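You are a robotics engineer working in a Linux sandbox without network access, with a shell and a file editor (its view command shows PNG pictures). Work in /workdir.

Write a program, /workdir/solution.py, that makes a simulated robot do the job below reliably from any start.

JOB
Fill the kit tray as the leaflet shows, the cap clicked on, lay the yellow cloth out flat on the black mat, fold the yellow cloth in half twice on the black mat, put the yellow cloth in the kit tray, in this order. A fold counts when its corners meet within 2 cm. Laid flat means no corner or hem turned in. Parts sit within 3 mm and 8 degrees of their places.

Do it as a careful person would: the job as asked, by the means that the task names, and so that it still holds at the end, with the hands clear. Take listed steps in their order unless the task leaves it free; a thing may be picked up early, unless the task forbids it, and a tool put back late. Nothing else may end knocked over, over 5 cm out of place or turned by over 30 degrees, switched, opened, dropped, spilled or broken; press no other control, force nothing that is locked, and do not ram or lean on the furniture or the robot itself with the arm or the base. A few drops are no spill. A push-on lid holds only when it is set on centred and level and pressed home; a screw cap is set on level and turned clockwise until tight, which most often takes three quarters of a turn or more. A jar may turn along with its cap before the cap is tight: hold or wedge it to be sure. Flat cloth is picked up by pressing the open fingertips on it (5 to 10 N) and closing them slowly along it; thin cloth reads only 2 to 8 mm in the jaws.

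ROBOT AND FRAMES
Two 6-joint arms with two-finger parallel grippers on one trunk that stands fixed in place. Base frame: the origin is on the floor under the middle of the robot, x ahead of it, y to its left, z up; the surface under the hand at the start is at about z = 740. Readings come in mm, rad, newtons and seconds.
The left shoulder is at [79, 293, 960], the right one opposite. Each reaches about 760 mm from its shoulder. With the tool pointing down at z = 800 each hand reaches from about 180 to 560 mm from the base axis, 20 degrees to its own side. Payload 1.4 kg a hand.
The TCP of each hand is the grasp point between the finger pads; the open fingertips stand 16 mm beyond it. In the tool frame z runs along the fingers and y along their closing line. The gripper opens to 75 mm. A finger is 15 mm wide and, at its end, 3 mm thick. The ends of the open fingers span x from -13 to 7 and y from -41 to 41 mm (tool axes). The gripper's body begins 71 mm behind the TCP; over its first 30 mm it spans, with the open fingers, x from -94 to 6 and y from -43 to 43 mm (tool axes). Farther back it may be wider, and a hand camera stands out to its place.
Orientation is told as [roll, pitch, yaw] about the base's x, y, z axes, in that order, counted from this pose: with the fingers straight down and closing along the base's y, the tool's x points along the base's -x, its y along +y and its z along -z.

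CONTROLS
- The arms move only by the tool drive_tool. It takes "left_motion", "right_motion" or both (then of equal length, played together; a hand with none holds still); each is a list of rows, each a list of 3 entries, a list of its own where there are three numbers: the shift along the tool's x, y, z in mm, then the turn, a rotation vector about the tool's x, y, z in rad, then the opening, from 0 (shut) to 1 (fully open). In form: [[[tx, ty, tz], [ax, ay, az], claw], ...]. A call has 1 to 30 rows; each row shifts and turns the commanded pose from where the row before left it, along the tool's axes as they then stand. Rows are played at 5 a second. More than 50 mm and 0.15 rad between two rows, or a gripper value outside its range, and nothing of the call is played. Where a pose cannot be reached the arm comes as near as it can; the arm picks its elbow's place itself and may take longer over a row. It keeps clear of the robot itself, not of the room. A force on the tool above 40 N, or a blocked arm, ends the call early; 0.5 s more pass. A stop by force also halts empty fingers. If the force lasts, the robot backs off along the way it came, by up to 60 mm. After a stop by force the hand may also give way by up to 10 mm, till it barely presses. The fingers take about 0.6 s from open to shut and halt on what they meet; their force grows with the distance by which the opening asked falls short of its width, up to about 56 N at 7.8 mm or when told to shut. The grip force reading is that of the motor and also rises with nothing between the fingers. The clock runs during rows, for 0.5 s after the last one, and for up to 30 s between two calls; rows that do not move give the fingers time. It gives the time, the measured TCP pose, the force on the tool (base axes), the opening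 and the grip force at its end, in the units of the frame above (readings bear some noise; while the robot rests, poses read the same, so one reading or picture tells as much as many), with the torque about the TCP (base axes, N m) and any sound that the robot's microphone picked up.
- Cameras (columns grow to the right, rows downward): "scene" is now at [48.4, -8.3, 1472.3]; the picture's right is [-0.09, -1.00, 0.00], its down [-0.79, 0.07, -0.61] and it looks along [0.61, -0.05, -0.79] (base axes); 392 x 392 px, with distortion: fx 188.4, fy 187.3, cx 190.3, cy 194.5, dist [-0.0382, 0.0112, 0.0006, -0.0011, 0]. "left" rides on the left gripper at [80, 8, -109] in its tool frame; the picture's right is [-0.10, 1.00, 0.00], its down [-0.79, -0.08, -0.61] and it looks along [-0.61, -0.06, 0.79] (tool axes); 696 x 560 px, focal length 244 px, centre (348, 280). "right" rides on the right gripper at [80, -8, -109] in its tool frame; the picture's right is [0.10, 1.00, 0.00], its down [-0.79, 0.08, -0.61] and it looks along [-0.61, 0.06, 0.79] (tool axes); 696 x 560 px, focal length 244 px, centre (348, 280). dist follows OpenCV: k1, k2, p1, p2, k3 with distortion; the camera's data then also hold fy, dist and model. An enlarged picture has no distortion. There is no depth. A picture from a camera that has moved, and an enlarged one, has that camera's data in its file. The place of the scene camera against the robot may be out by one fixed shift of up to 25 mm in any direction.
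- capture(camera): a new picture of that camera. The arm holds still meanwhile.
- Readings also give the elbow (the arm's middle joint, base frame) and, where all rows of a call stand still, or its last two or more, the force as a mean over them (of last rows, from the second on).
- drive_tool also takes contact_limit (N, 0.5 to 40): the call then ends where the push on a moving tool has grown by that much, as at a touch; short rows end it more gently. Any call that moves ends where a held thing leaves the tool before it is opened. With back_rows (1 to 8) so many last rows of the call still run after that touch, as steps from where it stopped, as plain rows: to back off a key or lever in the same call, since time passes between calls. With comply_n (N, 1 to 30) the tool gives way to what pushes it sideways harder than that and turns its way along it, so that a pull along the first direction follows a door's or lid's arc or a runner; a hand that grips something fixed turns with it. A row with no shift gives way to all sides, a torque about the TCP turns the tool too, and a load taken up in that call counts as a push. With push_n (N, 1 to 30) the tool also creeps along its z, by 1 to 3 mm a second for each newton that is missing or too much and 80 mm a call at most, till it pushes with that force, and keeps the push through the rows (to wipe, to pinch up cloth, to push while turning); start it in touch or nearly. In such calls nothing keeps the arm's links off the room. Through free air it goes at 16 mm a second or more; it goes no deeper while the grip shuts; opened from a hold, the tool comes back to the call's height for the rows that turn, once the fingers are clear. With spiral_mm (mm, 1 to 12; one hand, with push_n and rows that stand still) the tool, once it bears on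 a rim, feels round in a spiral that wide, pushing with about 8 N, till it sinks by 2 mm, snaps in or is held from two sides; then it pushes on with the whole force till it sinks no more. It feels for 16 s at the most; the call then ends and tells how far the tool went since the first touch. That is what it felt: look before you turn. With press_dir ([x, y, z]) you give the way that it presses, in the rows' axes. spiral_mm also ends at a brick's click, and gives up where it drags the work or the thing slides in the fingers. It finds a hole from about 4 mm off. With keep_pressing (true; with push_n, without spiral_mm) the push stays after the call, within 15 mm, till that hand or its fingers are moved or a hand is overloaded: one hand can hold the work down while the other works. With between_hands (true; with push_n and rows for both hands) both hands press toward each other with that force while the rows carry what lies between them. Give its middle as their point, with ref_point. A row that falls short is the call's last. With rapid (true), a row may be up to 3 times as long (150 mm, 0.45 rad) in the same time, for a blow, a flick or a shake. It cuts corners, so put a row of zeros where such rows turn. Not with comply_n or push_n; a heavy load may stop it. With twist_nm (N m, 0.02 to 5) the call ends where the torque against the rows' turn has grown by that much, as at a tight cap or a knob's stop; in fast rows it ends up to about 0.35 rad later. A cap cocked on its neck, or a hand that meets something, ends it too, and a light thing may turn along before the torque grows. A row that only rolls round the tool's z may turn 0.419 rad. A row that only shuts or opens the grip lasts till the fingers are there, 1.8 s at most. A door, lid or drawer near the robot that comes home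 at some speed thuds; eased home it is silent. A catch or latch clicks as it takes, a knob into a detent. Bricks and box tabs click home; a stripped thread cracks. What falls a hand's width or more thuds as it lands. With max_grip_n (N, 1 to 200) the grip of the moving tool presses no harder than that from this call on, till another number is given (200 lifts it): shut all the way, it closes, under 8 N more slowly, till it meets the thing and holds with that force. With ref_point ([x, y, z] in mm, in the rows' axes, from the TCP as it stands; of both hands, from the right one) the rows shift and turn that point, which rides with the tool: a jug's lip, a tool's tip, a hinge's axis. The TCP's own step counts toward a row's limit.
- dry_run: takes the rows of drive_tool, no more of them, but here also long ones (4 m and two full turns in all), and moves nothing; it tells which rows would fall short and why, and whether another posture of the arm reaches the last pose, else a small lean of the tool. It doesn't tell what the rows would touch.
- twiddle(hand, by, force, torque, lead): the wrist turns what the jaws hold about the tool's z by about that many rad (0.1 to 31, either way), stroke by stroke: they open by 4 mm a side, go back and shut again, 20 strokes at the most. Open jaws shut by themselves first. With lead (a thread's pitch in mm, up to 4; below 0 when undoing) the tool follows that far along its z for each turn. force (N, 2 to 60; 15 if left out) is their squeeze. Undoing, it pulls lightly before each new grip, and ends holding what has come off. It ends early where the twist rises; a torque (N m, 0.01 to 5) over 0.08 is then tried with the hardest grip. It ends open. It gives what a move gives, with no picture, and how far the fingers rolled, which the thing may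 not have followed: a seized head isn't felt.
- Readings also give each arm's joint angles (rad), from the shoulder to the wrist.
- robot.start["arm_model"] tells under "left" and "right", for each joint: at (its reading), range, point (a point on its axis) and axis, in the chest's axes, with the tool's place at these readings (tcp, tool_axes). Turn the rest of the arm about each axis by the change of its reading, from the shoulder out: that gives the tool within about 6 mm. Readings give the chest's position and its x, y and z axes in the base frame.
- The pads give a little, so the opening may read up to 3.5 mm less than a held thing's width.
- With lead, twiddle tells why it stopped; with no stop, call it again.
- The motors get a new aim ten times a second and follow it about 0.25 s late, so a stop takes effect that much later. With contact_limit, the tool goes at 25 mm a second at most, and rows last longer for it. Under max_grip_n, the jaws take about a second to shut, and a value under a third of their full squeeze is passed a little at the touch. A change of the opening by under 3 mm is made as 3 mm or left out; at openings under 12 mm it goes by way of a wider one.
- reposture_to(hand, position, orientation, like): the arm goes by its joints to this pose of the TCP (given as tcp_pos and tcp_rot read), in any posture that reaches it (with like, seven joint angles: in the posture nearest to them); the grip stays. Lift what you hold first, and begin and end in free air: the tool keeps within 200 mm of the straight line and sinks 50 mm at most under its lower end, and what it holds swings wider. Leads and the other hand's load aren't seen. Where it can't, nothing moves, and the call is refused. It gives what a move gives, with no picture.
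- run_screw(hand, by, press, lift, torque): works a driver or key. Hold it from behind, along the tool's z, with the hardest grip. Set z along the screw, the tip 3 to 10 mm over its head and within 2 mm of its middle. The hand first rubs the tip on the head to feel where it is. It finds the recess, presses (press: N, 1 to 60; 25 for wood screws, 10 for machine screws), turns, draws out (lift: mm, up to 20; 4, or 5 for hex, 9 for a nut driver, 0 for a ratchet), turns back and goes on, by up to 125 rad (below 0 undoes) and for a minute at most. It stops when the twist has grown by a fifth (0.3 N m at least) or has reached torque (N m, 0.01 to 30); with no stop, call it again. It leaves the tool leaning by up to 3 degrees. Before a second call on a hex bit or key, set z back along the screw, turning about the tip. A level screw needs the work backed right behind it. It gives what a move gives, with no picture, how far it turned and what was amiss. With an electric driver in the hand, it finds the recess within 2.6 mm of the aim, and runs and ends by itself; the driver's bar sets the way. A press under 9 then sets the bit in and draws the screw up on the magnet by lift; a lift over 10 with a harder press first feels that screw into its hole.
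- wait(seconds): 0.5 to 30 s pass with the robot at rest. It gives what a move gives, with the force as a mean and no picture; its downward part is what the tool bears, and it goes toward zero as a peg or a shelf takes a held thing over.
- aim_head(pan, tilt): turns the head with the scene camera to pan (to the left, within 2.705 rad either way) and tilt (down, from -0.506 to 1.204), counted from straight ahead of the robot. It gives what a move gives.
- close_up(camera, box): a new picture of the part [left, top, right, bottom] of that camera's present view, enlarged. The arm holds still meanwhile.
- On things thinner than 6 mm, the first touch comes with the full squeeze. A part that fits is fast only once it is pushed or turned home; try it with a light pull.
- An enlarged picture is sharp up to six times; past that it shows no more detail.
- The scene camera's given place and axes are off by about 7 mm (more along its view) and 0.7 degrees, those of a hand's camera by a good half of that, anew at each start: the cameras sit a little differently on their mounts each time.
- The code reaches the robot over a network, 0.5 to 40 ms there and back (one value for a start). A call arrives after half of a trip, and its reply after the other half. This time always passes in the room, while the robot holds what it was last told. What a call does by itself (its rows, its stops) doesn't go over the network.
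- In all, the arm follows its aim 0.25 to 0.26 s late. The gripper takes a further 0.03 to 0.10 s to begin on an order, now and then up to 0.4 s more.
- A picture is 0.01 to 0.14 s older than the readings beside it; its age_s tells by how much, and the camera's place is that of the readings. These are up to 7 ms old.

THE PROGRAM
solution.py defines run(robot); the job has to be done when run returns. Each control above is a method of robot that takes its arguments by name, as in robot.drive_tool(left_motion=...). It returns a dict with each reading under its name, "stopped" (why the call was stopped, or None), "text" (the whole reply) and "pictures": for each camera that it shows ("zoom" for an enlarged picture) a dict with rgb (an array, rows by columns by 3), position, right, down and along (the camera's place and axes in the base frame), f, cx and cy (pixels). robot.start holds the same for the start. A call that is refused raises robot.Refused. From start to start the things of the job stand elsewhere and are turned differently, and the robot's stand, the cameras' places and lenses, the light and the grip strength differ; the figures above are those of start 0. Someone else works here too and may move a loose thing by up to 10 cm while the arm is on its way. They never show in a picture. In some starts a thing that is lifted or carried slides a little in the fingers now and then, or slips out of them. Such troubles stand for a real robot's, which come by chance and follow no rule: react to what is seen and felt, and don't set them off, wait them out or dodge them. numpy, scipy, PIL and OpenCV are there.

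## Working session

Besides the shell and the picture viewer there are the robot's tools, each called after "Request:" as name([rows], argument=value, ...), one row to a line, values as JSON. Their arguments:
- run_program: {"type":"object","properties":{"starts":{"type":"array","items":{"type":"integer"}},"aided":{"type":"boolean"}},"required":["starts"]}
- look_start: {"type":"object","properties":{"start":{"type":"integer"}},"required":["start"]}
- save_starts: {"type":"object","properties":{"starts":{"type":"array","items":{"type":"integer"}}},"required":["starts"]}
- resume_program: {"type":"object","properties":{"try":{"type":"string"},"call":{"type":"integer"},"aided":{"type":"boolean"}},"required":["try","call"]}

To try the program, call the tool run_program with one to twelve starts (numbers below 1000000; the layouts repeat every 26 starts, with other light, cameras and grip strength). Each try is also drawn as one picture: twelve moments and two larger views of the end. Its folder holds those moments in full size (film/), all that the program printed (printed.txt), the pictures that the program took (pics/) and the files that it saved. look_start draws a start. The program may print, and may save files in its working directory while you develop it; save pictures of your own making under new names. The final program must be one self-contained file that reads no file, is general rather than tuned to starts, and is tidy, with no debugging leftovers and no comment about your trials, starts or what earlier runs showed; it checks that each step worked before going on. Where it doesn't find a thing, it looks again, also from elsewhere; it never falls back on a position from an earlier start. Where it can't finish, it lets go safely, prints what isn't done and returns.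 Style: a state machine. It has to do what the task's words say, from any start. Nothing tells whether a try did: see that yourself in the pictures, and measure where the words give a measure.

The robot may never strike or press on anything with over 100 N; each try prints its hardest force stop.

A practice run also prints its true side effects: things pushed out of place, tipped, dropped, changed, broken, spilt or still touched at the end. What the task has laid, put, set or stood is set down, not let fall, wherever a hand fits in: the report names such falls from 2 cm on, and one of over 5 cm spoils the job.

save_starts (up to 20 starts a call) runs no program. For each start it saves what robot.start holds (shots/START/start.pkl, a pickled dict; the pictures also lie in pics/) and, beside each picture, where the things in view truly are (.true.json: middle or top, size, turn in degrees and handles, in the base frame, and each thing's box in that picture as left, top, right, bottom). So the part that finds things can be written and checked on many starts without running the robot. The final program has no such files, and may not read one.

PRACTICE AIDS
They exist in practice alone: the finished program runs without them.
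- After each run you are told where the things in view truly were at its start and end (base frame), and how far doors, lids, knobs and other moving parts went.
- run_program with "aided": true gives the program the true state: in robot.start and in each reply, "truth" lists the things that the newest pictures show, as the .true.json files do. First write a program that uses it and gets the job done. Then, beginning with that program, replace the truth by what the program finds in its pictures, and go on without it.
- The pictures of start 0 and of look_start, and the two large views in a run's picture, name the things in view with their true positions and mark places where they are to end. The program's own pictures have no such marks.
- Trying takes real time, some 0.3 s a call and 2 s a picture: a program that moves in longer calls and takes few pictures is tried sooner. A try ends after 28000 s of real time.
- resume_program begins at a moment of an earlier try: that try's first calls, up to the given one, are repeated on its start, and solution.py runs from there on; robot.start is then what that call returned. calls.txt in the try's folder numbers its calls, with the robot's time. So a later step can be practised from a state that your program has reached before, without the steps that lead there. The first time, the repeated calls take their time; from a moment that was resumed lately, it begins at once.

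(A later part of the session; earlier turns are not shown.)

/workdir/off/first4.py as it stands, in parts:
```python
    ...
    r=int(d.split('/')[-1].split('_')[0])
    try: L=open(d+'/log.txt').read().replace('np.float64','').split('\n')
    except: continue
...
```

Request:
run_program(starts=[208,212,213,216,221,224,225,226,227,228,231,233], aided=true)

```text
start 208: the program ran to its end; ended at 1474 s after 979 calls; force stops 0; side effects: none; picture: runs/178_start208/film.png
truly, at the start (base frame, mm): screen spray middle [591.0, -108.0, 784.0], turned 45.0 degrees; dust brush middle [651.0, -20.0, 776.0], turned -88.0 degrees; swab tube middle [415.0, -90.0, 773.0], turned 63.0 degrees; spray cap middle [590.0, -185.0, 753.0], turned 167.0 degrees; yellow cloth middle [351.0, 150.0, 757.0], its own corners [[366.0, 262.0, 742.0], [384.0, 178.0, 741.0], [425.0, 74.0, 741.0], [253.0, 154.0, 741.0]], 32% lying open; black mat top [422.0, -135.0, 740.0], turned -90.0 degrees; kit tray top [545.0, 154.0, 744.0], turned -90.0 degrees; kit tray middle [545.0, 185.0, 755.0], turned -90.0 degrees; thumb nut middle [555.0, -355.0, 745.0], turned -90.0 degrees; thumb nut middle [607.0, -355.0, 745.0], turned -90.0 degrees
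truly, at the end (base frame, mm): screen spray middle [595.0, 276.0, 787.0], turned 157.0 degrees; dust brush middle [536.0, 276.0, 780.0], turned 5.0 degrees; swab tube middle [481.0, 275.0, 777.0], turned 140.0 degrees; spray cap middle [595.0, 276.0, 823.0], turned -116.0 degrees; yellow cloth middle [401.0, -150.0, 745.0], its own corners [[534.0, -35.0, 741.0], [519.0, -268.0, 741.0], [292.0, -197.0, 743.0], [279.0, -33.0, 748.0]], 83% lying open; black mat top [422.0, -135.0, 740.0], turned -90.0 degrees; kit tray top [541.0, 153.0, 744.0], turned -89.0 degrees

start 212: the program ran to its end; ended at 1216 s after 887 calls; force stops 0; side effects: none; picture: runs/178_start212/film.png
truly, at the start (base frame, mm): screen spray middle [440.0, 189.0, 784.0], turned 10.0 degrees; dust brush middle [627.0, -40.0, 776.0], turned -26.0 degrees; swab tube middle [621.0, 192.0, 773.0], turned 64.0 degrees; spray cap middle [448.0, 21.0, 753.0], turned 166.0 degrees; yellow cloth middle [371.0, 444.0, 761.0], its own corners [[367.0, 542.0, 742.0], [368.0, 466.0, 741.0], [448.0, 373.0, 741.0], [295.0, 443.0, 741.0]], 29% lying open; black mat top [422.0, 115.0, 740.0], turned -90.0 degrees; kit tray top [545.0, 404.0, 744.0], turned -90.0 degrees; kit tray middle [545.0, 435.0, 755.0], turned -90.0 degrees; terminal case middle [635.0, -395.0, 766.0], turned -90.0 degrees; keyboard unit middle [572.0, -547.0, 745.0], turned -88.0 degrees; face plate middle [635.0, -220.0, 755.0], turned -90.0 degrees; thumb nut middle [555.0, -105.0, 745.0], turned -90.0 degrees; panel rest middle [635.0, -220.0, 746.0], turned -90.0 degrees; thumb nut middle [607.0, -105.0, 745.0], turned -90.0 degrees
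truly, at the end (base frame, mm): screen spray middle [598.0, 525.0, 787.0], turned 69.0 degrees; dust brush middle [539.0, 525.0, 780.0], turned 27.0 degrees; swab tube middle [484.0, 525.0, 777.0], turned 101.0 degrees; spray cap middle [598.0, 525.0, 823.0], turned -138.0 degrees; yellow cloth middle [422.0, 115.0, 742.0], its own corners [[294.0, 239.0, 741.0], [307.0, 1.0, 753.0], [551.0, -13.0, 741.0], [551.0, 240.0, 741.0]], 99% lying open; black mat top [422.0, 115.0, 740.0], turned -90.0 degrees; kit tray top [543.0, 403.0, 744.0], turned -90.0 degrees

start 213: the program ran to its end; ended at 720 s after 510 calls; force stops 0; side effects: none; picture: runs/178_start213/film.png
truly, at the start (base frame, mm): screen spray middle [467.0, -119.0, 784.0], turned -111.0 degrees; dust brush middle [565.0, -352.0, 776.0], turned -89.0 degrees; swab tube middle [385.0, -169.0, 773.0], turned -17.0 degrees; spray cap middle [350.0, -273.0, 753.0], turned -135.0 degrees; yellow cloth middle [519.0, 65.0, 756.0], its own corners [[587.0, 171.0, 741.0], [556.0, 87.0, 741.0], [583.0, 16.0, 772.0], [401.0, 45.0, 741.0]], 34% lying open; black mat top [344.0, -182.0, 740.0], turned -135.0 degrees; kit tray top [636.0, -64.0, 744.0], turned -135.0 degrees; thumb nut middle [283.0, -431.0, 745.0], turned -135.0 degrees; thumb nut middle [320.0, -468.0, 745.0], turned -135.0 degrees; thumb nut middle [356.0, -505.0, 745.0], turned -135.0 degrees; thumb nut middle [393.0, -542.0, 745.0], turned -135.0 degrees; face plate middle [258.0, -569.0, 755.0], turned -135.0 degrees; panel rest middle [258.0, -569.0, 746.0], turned -135.0 degrees; kit tray middle [658.0, -43.0, 755.0], turned -135.0 degrees
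truly, at the end (base frame, mm): screen spray middle [766.0, -23.0, 787.0], turned -119.0 degrees; dust brush middle [724.0, 19.0, 780.0], turned -76.0 degrees; swab tube middle [686.0, 58.0, 777.0], turned -60.0 degrees; spray cap middle [766.0, -23.0, 823.0], turned -92.0 degrees; yellow cloth middle [637.0, -63.0, 748.0], its own corners [[655.0, -147.0, 747.0], [655.0, -144.0, 754.0], [649.0, -148.0, 755.0], [655.0, -141.0, 745.0]], 26% lying open; black mat top [344.0, -182.0, 740.0], turned -135.0 degrees; kit tray top [640.0, -68.0, 744.0], turned -136.0 degrees; face plate middle [258.0, -569.0, 755.0], turned -135.0 degrees; panel rest middle [258.0, -569.0, 746.0], turned -135.0 degrees; thumb nut middle [283.0, -431.0, 745.0], turned -135.0 degrees; thumb nut middle [320.0, -468.0, 745.0], turned -135.0 degrees; terminal case middle [134.0, -693.0, 766.0], turned -135.0 degrees; thumb nut middle [356.0, -505.0, 745.0], turned -135.0 degrees; thumb nut middle [393.0, -542.0, 745.0], turned -135.0 degrees; encoder knob middle [375.0, -644.0, 747.0], turned -135.0 degrees; keyboard unit middle [-18.0, -756.0, 745.0], turned -133.0 degrees

start 216: the program ran to its end; ended at 1163 s after 794 calls; force stops 0; side effects: none; picture: runs/178_start216/film.png
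truly, at the start (base frame, mm): screen spray middle [649.0, -218.0, 784.0], turned 125.0 degrees; dust brush middle [503.0, -259.0, 776.0], turned 79.0 degrees; swab tube middle [568.0, -77.0, 773.0], turned 95.0 degrees; spray cap middle [413.0, -80.0, 753.0], turned 53.0 degrees; yellow cloth middle [354.0, 11.0, 758.0], its own corners [[311.0, 114.0, 741.0], [366.0, 36.0, 741.0], [449.0, 2.0, 745.0], [270.0, -38.0, 741.0]], 30% lying open; black mat top [422.0, -235.0, 740.0], turned -90.0 degrees; kit tray top [545.0, 54.0, 744.0], turned -90.0 degrees; kit tray middle [545.0, 85.0, 755.0], turned -90.0 degrees; thumb nut middle [555.0, -455.0, 745.0], turned -90.0 degrees; thumb nut middle [607.0, -455.0, 745.0], turned -90.0 degrees
truly, at the end (base frame, mm): screen spray middle [601.0, 177.0, 787.0], turned 167.0 degrees; dust brush middle [541.0, 177.0, 780.0], turned -178.0 degrees; swab tube middle [486.0, 177.0, 777.0], turned 173.0 degrees; spray cap middle [601.0, 177.0, 823.0], turned 88.0 degrees; yellow cloth middle [551.0, 64.0, 754.0], its own corners [[600.0, -1.0, 760.0], [586.0, 7.0, 747.0], [591.0, -2.0, 745.0], [607.0, 2.0, 755.0]], 25% lying open; black mat top [422.0, -235.0, 740.0], turned -90.0 degrees; kit tray top [545.0, 55.0, 744.0], turned -90.0 degrees

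start 221: the program ran to its end; ended at 991 s after 675 calls; force stops 0; side effects: none; picture: runs/178_start221/film.png
truly, at the start (base frame, mm): screen spray middle [407.0, -13.0, 784.0], turned 120.0 degrees; dust brush middle [551.0, -151.0, 776.0], turned 142.0 degrees; swab tube middle [470.0, -336.0, 773.0], turned 63.0 degrees; spray cap middle [453.0, -243.0, 753.0], turned -48.0 degrees; yellow cloth middle [464.0, 111.0, 759.0], its own corners [[529.0, 198.0, 741.0], [495.0, 108.0, 741.0], [487.0, 7.0, 741.0], [389.0, 159.0, 741.0]], 29% lying open; black mat top [344.0, -111.0, 740.0], turned -135.0 degrees; kit tray top [636.0, 6.0, 744.0], turned -135.0 degrees; face plate middle [258.0, -499.0, 755.0], turned -135.0 degrees; panel rest middle [258.0, -499.0, 746.0], turned -135.0 degrees; thumb nut middle [320.0, -397.0, 745.0], turned -135.0 degrees; thumb nut middle [356.0, -434.0, 745.0], turned -135.0 degrees; thumb nut middle [283.0, -361.0, 745.0], turned -135.0 degrees; thumb nut middle [393.0, -471.0, 745.0], turned -135.0 degrees; encoder knob middle [375.0, -573.0, 747.0], turned -135.0 degrees; encoder knob middle [332.0, -615.0, 747.0], turned -135.0 degrees; terminal case middle [134.0, -622.0, 766.0], turned -135.0 degrees
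truly, at the end (base frame, mm): screen spray middle [760.0, 57.0, 787.0], turned 112.0 degrees; dust brush middle [718.0, 98.0, 780.0], turned 139.0 degrees; swab tube middle [679.0, 137.0, 777.0], turned 73.0 degrees; spray cap middle [760.0, 57.0, 823.0], turned -36.0 degrees; yellow cloth middle [650.0, 6.0, 754.0], its own corners [[627.0, -77.0, 748.0], [620.0, -72.0, 749.0], [629.0, -70.0, 745.0], [629.0, -71.0, 747.0]], 25% lying open; black mat top [344.0, -111.0, 740.0], turned -135.0 degrees; kit tray top [634.0, 10.0, 744.0], turned -135.0 degrees; terminal case middle [134.0, -622.0, 766.0], turned -135.0 degrees; face plate middle [258.0, -499.0, 755.0], turned -135.0 degrees; panel rest middle [258.0, -499.0, 746.0], turned -135.0 degrees; encoder knob middle [332.0, -615.0, 747.0], turned -135.0 degrees; thumb nut middle [283.0, -361.0, 745.0], turned -135.0 degrees; thumb nut middle [320.0, -397.0, 745.0], turned -135.0 degrees; keyboard unit middle [-18.0, -685.0, 745.0], turned -133.0 degrees; thumb nut middle [356.0, -434.0, 745.0], turned -135.0 degrees; encoder knob middle [375.0, -573.0, 747.0], turned -135.0 degrees

start 224: the program ran to its end; ended at 1534 s after 987 calls; force stops 0; side effects: none; picture: runs/178_start224/film.png
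truly, at the start (base frame, mm): screen spray middle [545.0, -217.0, 784.0], turned -69.0 degrees; dust brush middle [352.0, -346.0, 776.0], turned -124.0 degrees; swab tube middle [483.0, -255.0, 773.0], turned 131.0 degrees; spray cap middle [406.0, -228.0, 753.0], turned -134.0 degrees; yellow cloth middle [486.0, 100.0, 758.0], its own corners [[581.0, 169.0, 742.0], [512.0, 98.0, 741.0], [483.0, -9.0, 741.0], [422.0, 170.0, 741.0]], 32% lying open; black mat top [309.0, -146.0, 740.0], turned -135.0 degrees; kit tray top [600.0, -29.0, 744.0], turned -135.0 degrees; face plate middle [223.0, -534.0, 755.0], turned -135.0 degrees; panel rest middle [223.0, -534.0, 746.0], turned -135.0 degrees; thumb nut middle [284.0, -433.0, 745.0], turned -135.0 degrees; thumb nut middle [321.0, -470.0, 745.0], turned -135.0 degrees; thumb nut middle [247.0, -396.0, 745.0], turned -135.0 degrees; thumb nut middle [358.0, -506.0, 745.0], turned -135.0 degrees; encoder knob middle [339.0, -608.0, 747.0], turned -135.0 degrees; encoder knob middle [297.0, -651.0, 747.0], turned -135.0 degrees; terminal case middle [99.0, -658.0, 766.0], turned -135.0 degrees
truly, at the end (base frame, mm): screen spray middle [725.0, 13.0, 787.0], turned -50.0 degrees; dust brush middle [683.0, 55.0, 780.0], turned -123.0 degrees; swab tube middle [645.0, 95.0, 777.0], turned 133.0 degrees; spray cap middle [725.0, 13.0, 823.0], turned -160.0 degrees; yellow cloth middle [406.0, -230.0, 752.0], its own corners [[508.0, -233.0, 741.0], [384.0, -288.0, 741.0], [284.0, -261.0, 741.0], [396.0, -295.0, 741.0]], 39% lying open; black mat top [309.0, -146.0, 740.0], turned -135.0 degrees; kit tray top [598.0, -32.0, 744.0], turned -136.0 degrees; face plate middle [223.0, -534.0, 755.0], turned -135.0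 degrees; panel rest middle [223.0, -534.0, 746.0], turned -135.0 degrees; terminal case middle [99.0, -658.0, 766.0], turned -135.0 degrees; thumb nut middle [247.0, -396.0, 745.0], turned -135.0 degrees; thumb nut middle [284.0, -433.0, 745.0], turned -135.0 degrees; thumb nut middle [321.0, -470.0, 745.0], turned -135.0 degrees; encoder knob middle [297.0, -651.0, 747.0], turned -135.0 degrees; thumb nut middle [358.0, -506.0, 745.0], turned -135.0 degrees; encoder knob middle [339.0, -608.0, 747.0], turned -135.0 degrees

start 225: the program ran to its end; ended at 707 s after 533 calls; force stops 0; side effects: none; picture: runs/178_start225/film.png
truly, at the start (base frame, mm): screen spray middle [667.0, 347.0, 784.0], turned -114.0 degrees; dust brush middle [595.0, 169.0, 776.0], turned -62.0 degrees; swab tube middle [460.0, -7.0, 773.0], turned -99.0 degrees; spray cap middle [569.0, 325.0, 753.0], turned -84.0 degrees; yellow cloth middle [308.0, 519.0, 759.0], its own corners [[339.0, 642.0, 743.0], [315.0, 533.0, 741.0], [382.0, 456.0, 741.0], [211.0, 513.0, 741.0]], 31% lying open; black mat top [372.0, 215.0, 740.0], turned -90.0 degrees; kit tray top [495.0, 504.0, 744.0], turned -90.0 degrees; keyboard unit middle [522.0, -447.0, 745.0], turned -88.0 degrees; terminal case middle [585.0, -295.0, 766.0], turned -90.0 degrees; kit tray middle [495.0, 535.0, 755.0], turned -90.0 degrees; display unit middle [612.0, -447.0, 744.0], turned -92.0 degrees; cell cradle middle [535.0, -570.0, 744.0], turned -90.0 degrees; face plate middle [585.0, -120.0, 755.0], turned -90.0 degrees; panel rest middle [585.0, -120.0, 746.0], turned -90.0 degrees; thumb nut middle [505.0, -5.0, 745.0], turned -90.0 degrees
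truly, at the end (base frame, mm): screen spray middle [548.0, 625.0, 787.0], turned -48.0 degrees; dust brush middle [488.0, 623.0, 780.0], turned -35.0 degrees; swab tube middle [433.0, 621.0, 777.0], turned 11.0 degrees; spray cap middle [548.0, 625.0, 823.0], turned -48.0 degrees; yellow cloth middle [501.0, 495.0, 750.0], its own corners [[447.0, 563.0, 748.0], [447.0, 559.0, 747.0], [446.0, 557.0, 745.0], [446.0, 557.0, 754.0]], 26% lying open; black mat top [372.0, 215.0, 740.0], turned -90.0 degrees; kit tray top [496.0, 501.0, 744.0], turned -88.0 degrees; kit tray middle [495.0, 532.0, 755.0], turned -88.0 degrees

start 226: the program ran to its end; ended at 1575 s after 969 calls; force stops 0; side effects: none; picture: runs/178_start226/film.png
truly, at the start (base frame, mm): screen spray middle [479.0, -299.0, 784.0], turned 132.0 degrees; dust brush middle [386.0, -147.0, 776.0], turned 99.0 degrees; swab tube middle [579.0, -287.0, 773.0], turned 180.0 degrees; spray cap middle [525.0, -182.0, 753.0], turned -20.0 degrees; yellow cloth middle [452.0, 117.0, 758.0], its own corners [[540.0, 176.0, 741.0], [476.0, 121.0, 741.0], [435.0, 14.0, 741.0], [390.0, 172.0, 741.0]], 28% lying open; black mat top [344.0, -111.0, 740.0], turned -135.0 degrees; kit tray top [636.0, 6.0, 744.0], turned -135.0 degrees; face plate middle [258.0, -499.0, 755.0], turned -135.0 degrees; panel rest middle [258.0, -499.0, 746.0], turned -135.0 degrees; thumb nut middle [320.0, -397.0, 745.0], turned -135.0 degrees; thumb nut middle [356.0, -434.0, 745.0], turned -135.0 degrees; thumb nut middle [283.0, -361.0, 745.0], turned -135.0 degrees; thumb nut middle [393.0, -471.0, 745.0], turned -135.0 degrees; encoder knob middle [375.0, -573.0, 747.0], turned -135.0 degrees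; encoder knob middle [332.0, -615.0, 747.0], turned -135.0 degrees; terminal case middle [134.0, -622.0, 766.0], turned -135.0 degrees
truly, at the end (base frame, mm): screen spray middle [757.0, 57.0, 787.0], turned 162.0 degrees; dust brush middle [714.0, 98.0, 780.0], turned 62.0 degrees; swab tube middle [675.0, 136.0, 777.0], turned -165.0 degrees; spray cap middle [757.0, 57.0, 823.0], turned -17.0 degrees; yellow cloth middle [643.0, 12.0, 754.0], its own corners [[627.0, -73.0, 753.0], [625.0, -66.0, 768.0], [615.0, -55.0, 747.0], [636.0, -68.0, 745.0]], 24% lying open; black mat top [344.0, -111.0, 740.0], turned -135.0 degrees; kit tray top [631.0, 9.0, 744.0], turned -135.0 degrees; face plate middle [258.0, -499.0, 755.0], turned -135.0 degrees; terminal case middle [134.0, -622.0, 766.0], turned -135.0 degrees; panel rest middle [258.0, -499.0, 746.0], turned -135.0 degrees; thumb nut middle [283.0, -361.0, 745.0], turned -135.0 degrees; thumb nut middle [320.0, -397.0, 745.0], turned -135.0 degrees; encoder knob middle [332.0, -615.0, 747.0], turned -135.0 degrees; thumb nut middle [356.0, -434.0, 745.0], turned -135.0 degrees; encoder knob middle [375.0, -573.0, 747.0], turned -135.0 degrees; keyboard unit middle [-18.0, -685.0, 745.0], turned -133.0 degrees

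start 227: the program ran to its end; ended at 817 s after 548 calls; force stops 0; side effects: none; picture: runs/178_start227/film.png
truly, at the start (base frame, mm): screen spray middle [473.0, -170.0, 784.0], turned 36.0 degrees; dust brush middle [483.0, -234.0, 776.0], turned -74.0 degrees; swab tube middle [318.0, -202.0, 773.0], turned -100.0 degrees; spray cap middle [494.0, -330.0, 753.0], turned 155.0 degrees; yellow cloth middle [518.0, 171.0, 759.0], its own corners [[553.0, 234.0, 741.0], [548.0, 151.0, 741.0], [476.0, 151.0, 810.0], [473.0, 224.0, 742.0]], 20% lying open; black mat top [344.0, -111.0, 740.0], turned -135.0 degrees; kit tray top [609.0, 10.0, 744.0], turned 59.0 degrees; face plate middle [258.0, -499.0, 755.0], turned -135.0 degrees; panel rest middle [258.0, -499.0, 746.0], turned -135.0 degrees; thumb nut middle [320.0, -397.0, 745.0], turned -135.0 degrees; thumb nut middle [356.0, -434.0, 745.0], turned -135.0 degrees; thumb nut middle [283.0, -361.0, 745.0], turned -135.0 degrees; thumb nut middle [393.0, -471.0, 745.0], turned -135.0 degrees; encoder knob middle [375.0, -573.0, 747.0], turned -135.0 degrees; encoder knob middle [332.0, -615.0, 747.0], turned -135.0 degrees; terminal case middle [134.0, -622.0, 766.0], turned -135.0 degrees
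truly, at the end (base frame, mm): screen spray middle [497.0, -70.0, 787.0], turned 24.0 degrees; dust brush middle [548.0, -99.0, 780.0], turned -59.0 degrees; swab tube middle [595.0, -127.0, 777.0], turned -138.0 degrees; spray cap middle [497.0, -70.0, 823.0], turned -171.0 degrees; yellow cloth middle [606.0, 4.0, 756.0], its own corners [[522.0, -17.0, 751.0], [527.0, -14.0, 750.0], [532.0, 6.0, 745.0], [527.0, -10.0, 765.0]], 24% lying open; black mat top [344.0, -111.0, 740.0], turned -135.0 degrees; kit tray top [607.0, 8.0, 744.0], turned 60.0 degrees; face plate middle [258.0, -499.0, 755.0], turned -135.0 degrees; panel rest middle [258.0, -499.0, 746.0], turned -135.0 degrees; terminal case middle [134.0, -622.0, 766.0], turned -135.0 degrees; thumb nut middle [283.0, -361.0, 745.0], turned -135.0 degrees; thumb nut middle [320.0, -397.0, 745.0], turned -135.0 degrees; encoder knob middle [332.0, -615.0, 747.0], turned -135.0 degrees; thumb nut middle [356.0, -434.0, 745.0], turned -135.0 degrees; encoder knob middle [375.0, -573.0, 747.0], turned -135.0 degrees; thumb nut middle [393.0, -471.0, 745.0], turned -135.0 degrees

start 228: the program ran to its end; ended at 1057 s after 863 calls; force stops 0; side effects: none; picture: runs/178_start228/film.png
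truly, at the start (base frame, mm): screen spray middle [780.0, -170.0, 784.0], turned -50.0 degrees; dust brush middle [500.0, -166.0, 776.0], turned 70.0 degrees; swab tube middle [599.0, -218.0, 773.0], turned 65.0 degrees; spray cap middle [488.0, -102.0, 753.0], turned 29.0 degrees; yellow cloth middle [423.0, 135.0, 759.0], its own corners [[392.0, 247.0, 741.0], [444.0, 163.0, 741.0], [518.0, 105.0, 757.0], [341.0, 87.0, 741.0]], 30% lying open; black mat top [472.0, -85.0, 740.0], turned -90.0 degrees; kit tray top [595.0, 204.0, 744.0], turned -90.0 degrees; kit tray middle [595.0, 235.0, 755.0], turned -90.0 degrees; thumb nut middle [605.0, -305.0, 745.0], turned -90.0 degrees
truly, at the end (base frame, mm): screen spray middle [642.0, 337.0, 787.0], turned 2.0 degrees; dust brush middle [583.0, 336.0, 780.0], turned 129.0 degrees; swab tube middle [528.0, 334.0, 777.0], turned -93.0 degrees; spray cap middle [642.0, 337.0, 823.0], turned 75.0 degrees; yellow cloth middle [588.0, 214.0, 750.0], its own corners [[645.0, 153.0, 751.0], [640.0, 153.0, 756.0], [639.0, 143.0, 745.0], [638.0, 143.0, 746.0]], 26% lying open; black mat top [472.0, -85.0, 740.0], turned -90.0 degrees; kit tray top [590.0, 214.0, 744.0], turned -88.0 degrees

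start 231: the program ran to its end; ended at 1078 s after 745 calls; force stops 0; side effects: none; picture: runs/178_start231/film.png
truly, at the start (base frame, mm): screen spray middle [567.0, -277.0, 784.0], turned 59.0 degrees; dust brush middle [495.0, -146.0, 776.0], turned 145.0 degrees; swab tube middle [615.0, -99.0, 773.0], turned -67.0 degrees; spray cap middle [529.0, -403.0, 753.0], turned -86.0 degrees; yellow cloth middle [413.0, 120.0, 757.0], its own corners [[423.0, 237.0, 741.0], [435.0, 137.0, 741.0], [498.0, 65.0, 758.0], [335.0, 93.0, 741.0]], 32% lying open; black mat top [472.0, -185.0, 740.0], turned -90.0 degrees; kit tray top [595.0, 104.0, 744.0], turned -90.0 degrees; kit tray middle [595.0, 135.0, 755.0], turned -90.0 degrees; thumb nut middle [605.0, -405.0, 745.0], turned -90.0 degrees
truly, at the end (base frame, mm): screen spray middle [647.0, 226.0, 787.0], turned 174.0 degrees; dust brush middle [587.0, 225.0, 780.0], turned -154.0 degrees; swab tube middle [531.0, 225.0, 777.0], turned 23.0 degrees; spray cap middle [647.0, 226.0, 823.0], turned 41.0 degrees; yellow cloth middle [598.0, 113.0, 753.0], its own corners [[655.0, 54.0, 745.0], [650.0, 51.0, 745.0], [649.0, 45.0, 748.0], [642.0, 44.0, 749.0]], 25% lying open; black mat top [472.0, -185.0, 740.0], turned -90.0 degrees; kit tray top [591.0, 103.0, 744.0], turned -89.0 degrees

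start 233: the program ran to its end; ended at 1187 s after 781 calls; force stops 0; side effects: none; picture: runs/178_start233/film.png
truly, at the start (base frame, mm): screen spray middle [405.0, -93.0, 784.0], turned -49.0 degrees; dust brush middle [409.0, -242.0, 776.0], turned 34.0 degrees; swab tube middle [396.0, -345.0, 773.0], turned 160.0 degrees; spray cap middle [625.0, -222.0, 753.0], turned -60.0 degrees; yellow cloth middle [490.0, 186.0, 756.0], its own corners [[579.0, 260.0, 742.0], [522.0, 176.0, 741.0], [499.0, 85.0, 741.0], [429.0, 244.0, 710.0]], 32% lying open; black mat top [344.0, -111.0, 740.0], turned -135.0 degrees; kit tray top [620.0, -12.0, 744.0], turned 46.0 degrees; face plate middle [258.0, -499.0, 755.0], turned -135.0 degrees; panel rest middle [258.0, -499.0, 746.0], turned -135.0 degrees; thumb nut middle [320.0, -397.0, 745.0], turned -135.0 degrees; thumb nut middle [356.0, -434.0, 745.0], turned -135.0 degrees; thumb nut middle [283.0, -361.0, 745.0], turned -135.0 degrees; thumb nut middle [393.0, -471.0, 745.0], turned -135.0 degrees; encoder knob middle [375.0, -573.0, 747.0], turned -135.0 degrees; encoder knob middle [332.0, -615.0, 747.0], turned -135.0 degrees; terminal case middle [134.0, -622.0, 766.0], turned -135.0 degrees
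truly, at the end (base frame, mm): screen spray middle [497.0, -64.0, 787.0], turned -29.0 degrees; dust brush middle [540.0, -104.0, 780.0], turned 36.0 degrees; swab tube middle [580.0, -141.0, 777.0], turned -173.0 degrees; spray cap middle [497.0, -64.0, 823.0], turned -13.0 degrees; yellow cloth middle [629.0, -13.0, 750.0], its own corners [[547.0, -15.0, 752.0], [556.0, 1.0, 755.0], [540.0, -26.0, 748.0], [544.0, -26.0, 746.0]], 26% lying open; black mat top [344.0, -111.0, 740.0], turned -135.0 degrees; kit tray top [622.0, -13.0, 744.0], turned 47.0 degrees; face plate middle [258.0, -499.0, 755.0], turned -135.0 degrees; panel rest middle [258.0, -499.0, 746.0], turned -135.0 degrees; terminal case middle [134.0, -622.0, 766.0], turned -135.0 degrees; thumb nut middle [283.0, -361.0, 745.0], turned -135.0 degrees; thumb nut middle [320.0, -397.0, 745.0], turned -135.0 degrees; thumb nut middle [356.0, -434.0, 745.0], turned -135.0 degrees; encoder knob middle [332.0, -615.0, 747.0], turned -135.0 degrees; encoder knob middle [375.0, -573.0, 747.0], turned -135.0 degrees; thumb nut middle [393.0, -471.0, 745.0], turned -135.0 degrees
```

```bash
cd /workdir; for d in runs/178_*; do echo "== $d"; grep "^#\|TROUBLE\|shear\|flaps\|halve \[\|laid near\|out near\|slip gap\|STATE crumple\|STATE take_out\|stand \[\|  bed" $d/log.txt | grep -v "true flaps" | sed -e 's/np.float64//g' | awk '/^#/{ if ($5<58000 || 0) {printf "%s:%dk ", $1, $5/1000; next} else {printf "%s:%dk%s ", $1,$5/1000,""; next}} {print}' | cut -c1-170; done
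```

```text
== runs/178_start208
#1:19k #2:55k #3:64k    shear -1.7
#4:64k    shear -1.5
#5:64k    halve [ 129. -122.] [1.   0.05] right turn 0.0
   flaps left 117.5 116.0 gap 2.1
   flaps right 106.5 118.5 gap 2.1
TROUBLE the cloth was not held on its middle line
#6:60k #7:65k    shear -0.6
#8:65k    shear 0.0
   halve [ 124. -125.] [1. 0.] right turn 0.0
   flaps left 116.5 115.0 gap 2.1
   flaps right 109.0 118.5 gap 2.1
    laid near [-2, 4, 1] [-7, -1, 1] far [-3, 11, 1] [3, 9, 1] tip [17, -109, 18] max 260
   slip gap 2.4 right cost 0.27 [0.7 1.1] [0.6 0.9] floor -1.4
    out near [0, 8, 4] [-5, 18, 6] far [0, 12, 1] [6, 9, 2] tip [0, -35, 57] max 15
#9:17k #10:17k    slip gap 3.8 right cost 0.27 [0.7 1.1] [0.7 0.9] floor -1.0
#11:17k    slip gap 3.8 right cost 0.33 [0.7 1.1] [0.6 0.9] floor -1.0
#12:17k    slip gap 3.8 right cost 0.27 [0.7 1.1] [0.7 0.9] floor -1.1
#13:17k    slip gap 3.8 right cost 0.26 [0.7 1.1] [0.8 0.9] floor -1.0
#14:17k    slip gap 3.8 right cost 0.26 [0.7 1.1] [0.8 0.9] floor -0.9
#15:17k    slip gap 3.8 right cost 0.26 [0.7 1.1] [0.8 0.9] floor -0.5
#16:17k    slip gap 4.5 right cost 0.28 [0.7 1.1] [0.8 0.9] floor -0.8
#17:14k    bed [[84.0, 21.0], [-17.0, 100.0], [-58.0, -26.0], [45.0, -75.0]] [80. 84.]
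#18:14k STATE take_out 1218.6 106 1976
#19:14k STATE crumple 1256.5 107 2060
#20:13k #21:27k #22:25k #23:53k 
== runs/178_start212
#1:18k #2:26k #3:30k #4:32k #5:57k #6:64k #7:65k #8:65k #9:64k #10:65k #11:64k #12:64k #13:64k #14:65k #15:64k #16:65k #17:65k #18:65k #19:65k #20:64k #21:64k #22:64k #23
== runs/178_start213
#1:21k #2:56k #3:64k #4:65k    shear 3.6
   halve [136.  97.] [0.85 0.52] right turn -0.2
   flaps left 113.0 113.0 gap 2.1
   flaps right 110.5 113.0 gap 2.3
    laid near [-4, 1, 1] [10, -6, 2] far [4, -4, 1] [7, 3, 3] tip [17, -108, 18] max 261
   slip gap 2.3 right cost 0.24 [0.7 1.1] [0.8 0.9] floor -0.9
    out near [0, 7, 12] [3, -3, 10] far [4, -4, 1] [6, 2, 3] tip [4, -38, 52] max 17
#5:16k #6:16k    slip gap 3.9 right cost 0.26 [0.7 1.1] [0.8 0.9] floor -0.8
#7:16k    bed [[41.0, 78.0], [-77.0, 50.0], [-56.0, -68.0], [67.0, -49.0]] [77. 79.]
== runs/178_start216
TROUBLE the cap is not in view
#1:19k #2:53k #3:34k #4:63k #5:64k #6:65k #7:65k    shear 0.0
   halve [ 103. -125.] [ 1. -0.] right turn 0.0
   flaps left 114.0 114.0 gap 2.2
   flaps right 110.5 115.0 gap 2.3
    laid near [-7, 4, 2] [-13, -4, 1] far [-7, 7, 5] [-4, 10, 8] tip [17, -109, 18] max 259
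   slip gap 3.8 right cost 0.22 [0.7 1.1] [0.8 0.9] floor -1.1
    out near [-12, 4, 6] [-16, 15, 4] far [-9, 7, 3] [-6, 10, 5] tip [-18, -33, 63] max 12
#8:17k #9:17k    slip gap 4.2 right cost 0.25 [0.6 1.1] [0.7 0.9] floor -0.5
#10:15k    bed [[69.0, 66.0], [-47.0, 88.0], [-59.0, -40.0], [62.0, -51.0]] [73. 85.]
== runs/178_start221
#1:18k #2:61k #3:65k    shear -4.5
#4:65k    shear -2.6
#5:65k    halve [135. 101.] [0.82 0.58] right turn -0.2
   flaps left 114.5 116.5 gap 2.3
   flaps right 108.0 114.0 gap 2.3
    laid near [-3, 2, 1] [-7, 0, 3] far [-4, 8, 4] [0, 2, 1] tip [18, -109, 19] max 257
   slip gap 2.3 right cost 0.18 [0.7 1.1] [0.8 0.9] floor 0.6
    out near [-5, 13, 10] [5, 6, 6] far [3, 3, 3] [2, 1, 1] tip [-1, -36, 55] max 17
#6:17k #7:17k #8:17k #9:17k    stand [((1.17), array([637.,  68.]), -1.35), ((0.79), array([637.,  68.]), -0.9), ((1.83), array([662.,  93.]), -0.45), ((0.76), array([637
#10:17k    slip gap 4.6 right cost 0.46 [0.7 1.1] [0.8 0.9] floor 0.9
#11:15k    bed [[89.0, 35.0], [-22.0, 104.0], [-56.0, -22.0], [53.0, -69.0]] [91. 96.]
== runs/178_start224
TROUBLE the cap was not picked up
#1:18k #2:23k #3:28k #4:39k #5:62k #6:64k    shear 2.7
   halve [136.  97.] [0.84 0.55] right turn -0.2
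   flaps left 111.5 82.0 gap 2.3
TROUBLE the cloth was not held on its middle line
#7:58k TROUBLE the cloth was not held by its corners
#8:58k #9:64k #10:62k #11:61k #12:61k #13:64k #14:63k #15:62k #16:62k #17:64k #18:62k #19:61k #20:60k #21:62k #22:61k TROUBLE a hand was stopped on its way: stopped in ro
#23:22k 
== runs/178_start225
#1:18k #2:26k #3:62k #4:65k    shear -1.5
#5:65k    shear -1.8
#6:65k    halve [ 76. 135.] [0.98 0.21] left turn 0.2
   flaps left 115.0 111.5 gap 2.1
   flaps right 115.5 112.0 gap 2.1
    laid near [-4, -2, 1] [-8, 4, 2] far [-3, 4, 1] [-2, 1, 1] tip [18, -109, 17] max 256
   slip gap 2.4 left cost 0.41 [0.9 1.1] [0.6 0.9] floor 0.3
    out near [-5, 7, 7] [6, -1, 8] far [0, 3, 2] [2, 0, 1] tip [-7, -37, 54] max 13
#7:17k #8:17k    slip gap 3.1 left cost 0.26 [0.7 1.1] [0.8 0.9] floor 0.8
#9:17k    slip gap 4.2 left cost 0.4 [0.5 1.1] [0.7 0.9] floor 0.8
#10:15k    bed [[72.0, 40.0], [-29.0, 55.0], [-58.0, -60.0], [64.0, -84.0]] [79. 82.]
== runs/178_start226
#1:15k #2:25k #3:47k #4:63k #5:65k #6:61k #7:52k #8:59k #9:64k    shear -5.1
#10:65k #11:65k    shear -1.2
#12:65k    halve [139.   3.] [0.98 0.21] right turn -0.6
   flaps left 117.5 115.5 gap 2.2
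   flaps right 111.5 111.5 gap 2.2
    laid near [-7, 1, 4] [-5, -6, 1] far [-3, 8, 1] [2, 1, 1] tip [17, -107, 19] max 260
   slip gap 2.8 right cost 0.23 [0.8 1.1] [0.8 0.9] floor 0.1
    out near [-1, 10, 4] [-10, 8, 17] far [2, 1, 1] [3, -2, 1] tip [2, -34, 58] max 23
#13:17k #14:17k #15:17k #16:17k    stand [((1.0), array([619.,  41.]), -1.35), ((1.11), array([644.,  66.]), -0.9), ((1.45), array([646.,  69.]), -0.45), ((0.77), array([
#17:17k #18:17k #19:17k #20:17k    stand [((0.98), array([591.,  60.]), -1.35), ((0.88), array([619.,  89.]), -0.9), ((1.12), array([623.,  93.]), -0.45), ((0.89), array(
#21:17k    slip gap 4.0 right cost 0.49 [0.7 1.1] [0.8 0.9] floor 1.6
#22:14k    bed [[66.0, 19.0], [-22.0, 139.0], [-59.0, -37.0], [48.0, -51.0]] [71. 89.]
#23:14k 
== runs/178_start227
#1:12k #2:20k #3:25k #4:43k #5:61k #6:64k    shear 3.7
   halve [136.  97.] [0.85 0.52] right turn -0.2
   flaps left 115.5 114.0 gap 2.2
   flaps right 110.0 113.5 gap 2.2
    laid near [-3, 2, 5] [0, 4, 1] far [4, 8, 6] [6, 2, 1] tip [19, -108, 19] max 259
   slip gap 2.7 right cost 0.18 [0.7 1.1] [0.8 0.9] floor 1.0
    out near [12, 4, 2] [0, 9, 14] far [5, 6, 2] [7, 0, 1] tip [9, -38, 53] max 18
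#7:17k    stand [((1.74), array([614.,  91.]), 0.45), ((1.63), array([614.,  91.]), 0.9), ((1.77), array([614.,  91.]), 1.35), ((2.07), array([559., 148.]), 0.45), ((1.83
#8:17k #9:16k    slip gap 5.0 right cost 0.19 [0.7 1.1] [0.8 0.9] floor 1.0
#10:14k    bed [[54.0, 60.0], [-50.0, 56.0], [-92.0, -51.0], [44.0, -60.0]] [81. 64.]
== runs/178_start228
TROUBLE the spray was not picked up
TROUBLE the spray was not picked up
TROUBLE no hand can take a part where it has to go
#1:20k #2:30k #3:43k #4:64k    shear 0.6
   halve [  92. -105.] [0.97 0.25] right turn 0.4
   flaps left 115.5 116.0 gap 2.2
   flaps right 112.5 116.0 gap 2.2
    laid near [-4, 4, 3] [-3, -5, 1] far [-1, 10, 2] [1, 6, 1] tip [18, -107, 18] max 255
   slip gap 2.6 right cost 0.21 [0.7 1.1] [0.7 0.9] floor 0.3
    out near [4, 3, 7] [-6, 9, 13] far [2, 9, 2] [3, 5, 1] tip [-3, -35, 52] max 16
#5:16k #6:16k    slip gap 4.2 left cost 0.53 [0.7 1.1] [0.8 0.9] floor 0.0
#7:15k    bed [[63.0, 58.0], [-66.0, 70.0], [-60.0, -43.0], [50.0, -66.0]] [67. 74.]
== runs/178_start231
#1:19k #2:30k #3:60k #4:61k #5:59k #6:61k #7:61k #8:63k #9:63k #10:64k    shear 2.5
   halve [  40. -105.] [ 1.   -0.02] right turn 0.0
   flaps left 115.5 112.5 gap 2.2
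   flaps right 111.5 116.0 gap 2.2
    laid near [-1, 0, 10] [2, 2, 11] far [-8, 4, 1] [3, 3, 1] tip [18, -108, 17] max 253
   slip gap 3.0 right cost 0.21 [0.7 1.1] [0.7 0.9] floor -0.5
    out near [-3, 9, 7] [3, 6, 7] far [2, -2, 3] [7, 1, 1] tip [0, -33, 54] max 14
#11:16k #12:17k    slip gap 4.1 right cost 0.27 [0.7 1.1] [0.7 0.9] floor -0.6
#13:16k    bed [[80.0, 71.0], [-45.0, 84.0], [-62.0, -40.0], [59.0, -56.0]] [80. 84.]
== runs/178_start233
#1:19k #2:20k #3:31k #4:38k #5:60k #6:61k #7:60k #8:60k #9:65k    shear -0.6
#10:65k    shear -0.5
   halve [139.   3.] [0.98 0.21] right turn -0.6
   flaps left 117.0 113.5 gap 2.2
   flaps right 111.5 114.0 gap 2.2
    laid near [-5, 0, 3] [-7, -6, 1] far [-2, 6, 5] [-1, 2, 4] tip [17, -108, 17] max 256
   slip gap 2.7 right cost 0.33 [0.9 1.1] [0.8 0.9] floor -0.3
    out near [-37, 10, 9] [-16, 10, 4] far [1, 6, 5] [1, 2, 4] tip [-8, -35, 60] max 39
#11:16k    stand [((1.81), array([676.,  85.]), 0.9), ((1.89), array([649.,  58.]), 1.35), ((1.2), array([649.,  58.]), 1.8), ((2.01), array([618., 140.]), 0.9), ((2.09),
#12:16k #13:16k    slip gap 4.9 right cost 0.19 [0.7 1.1] [0.8 0.9] floor -1.0
#14:16k    bed [[49.0, 61.0], [-71.0, 52.0], [-75.0, -73.0], [56.0, -62.0]] [77. 72.]
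```

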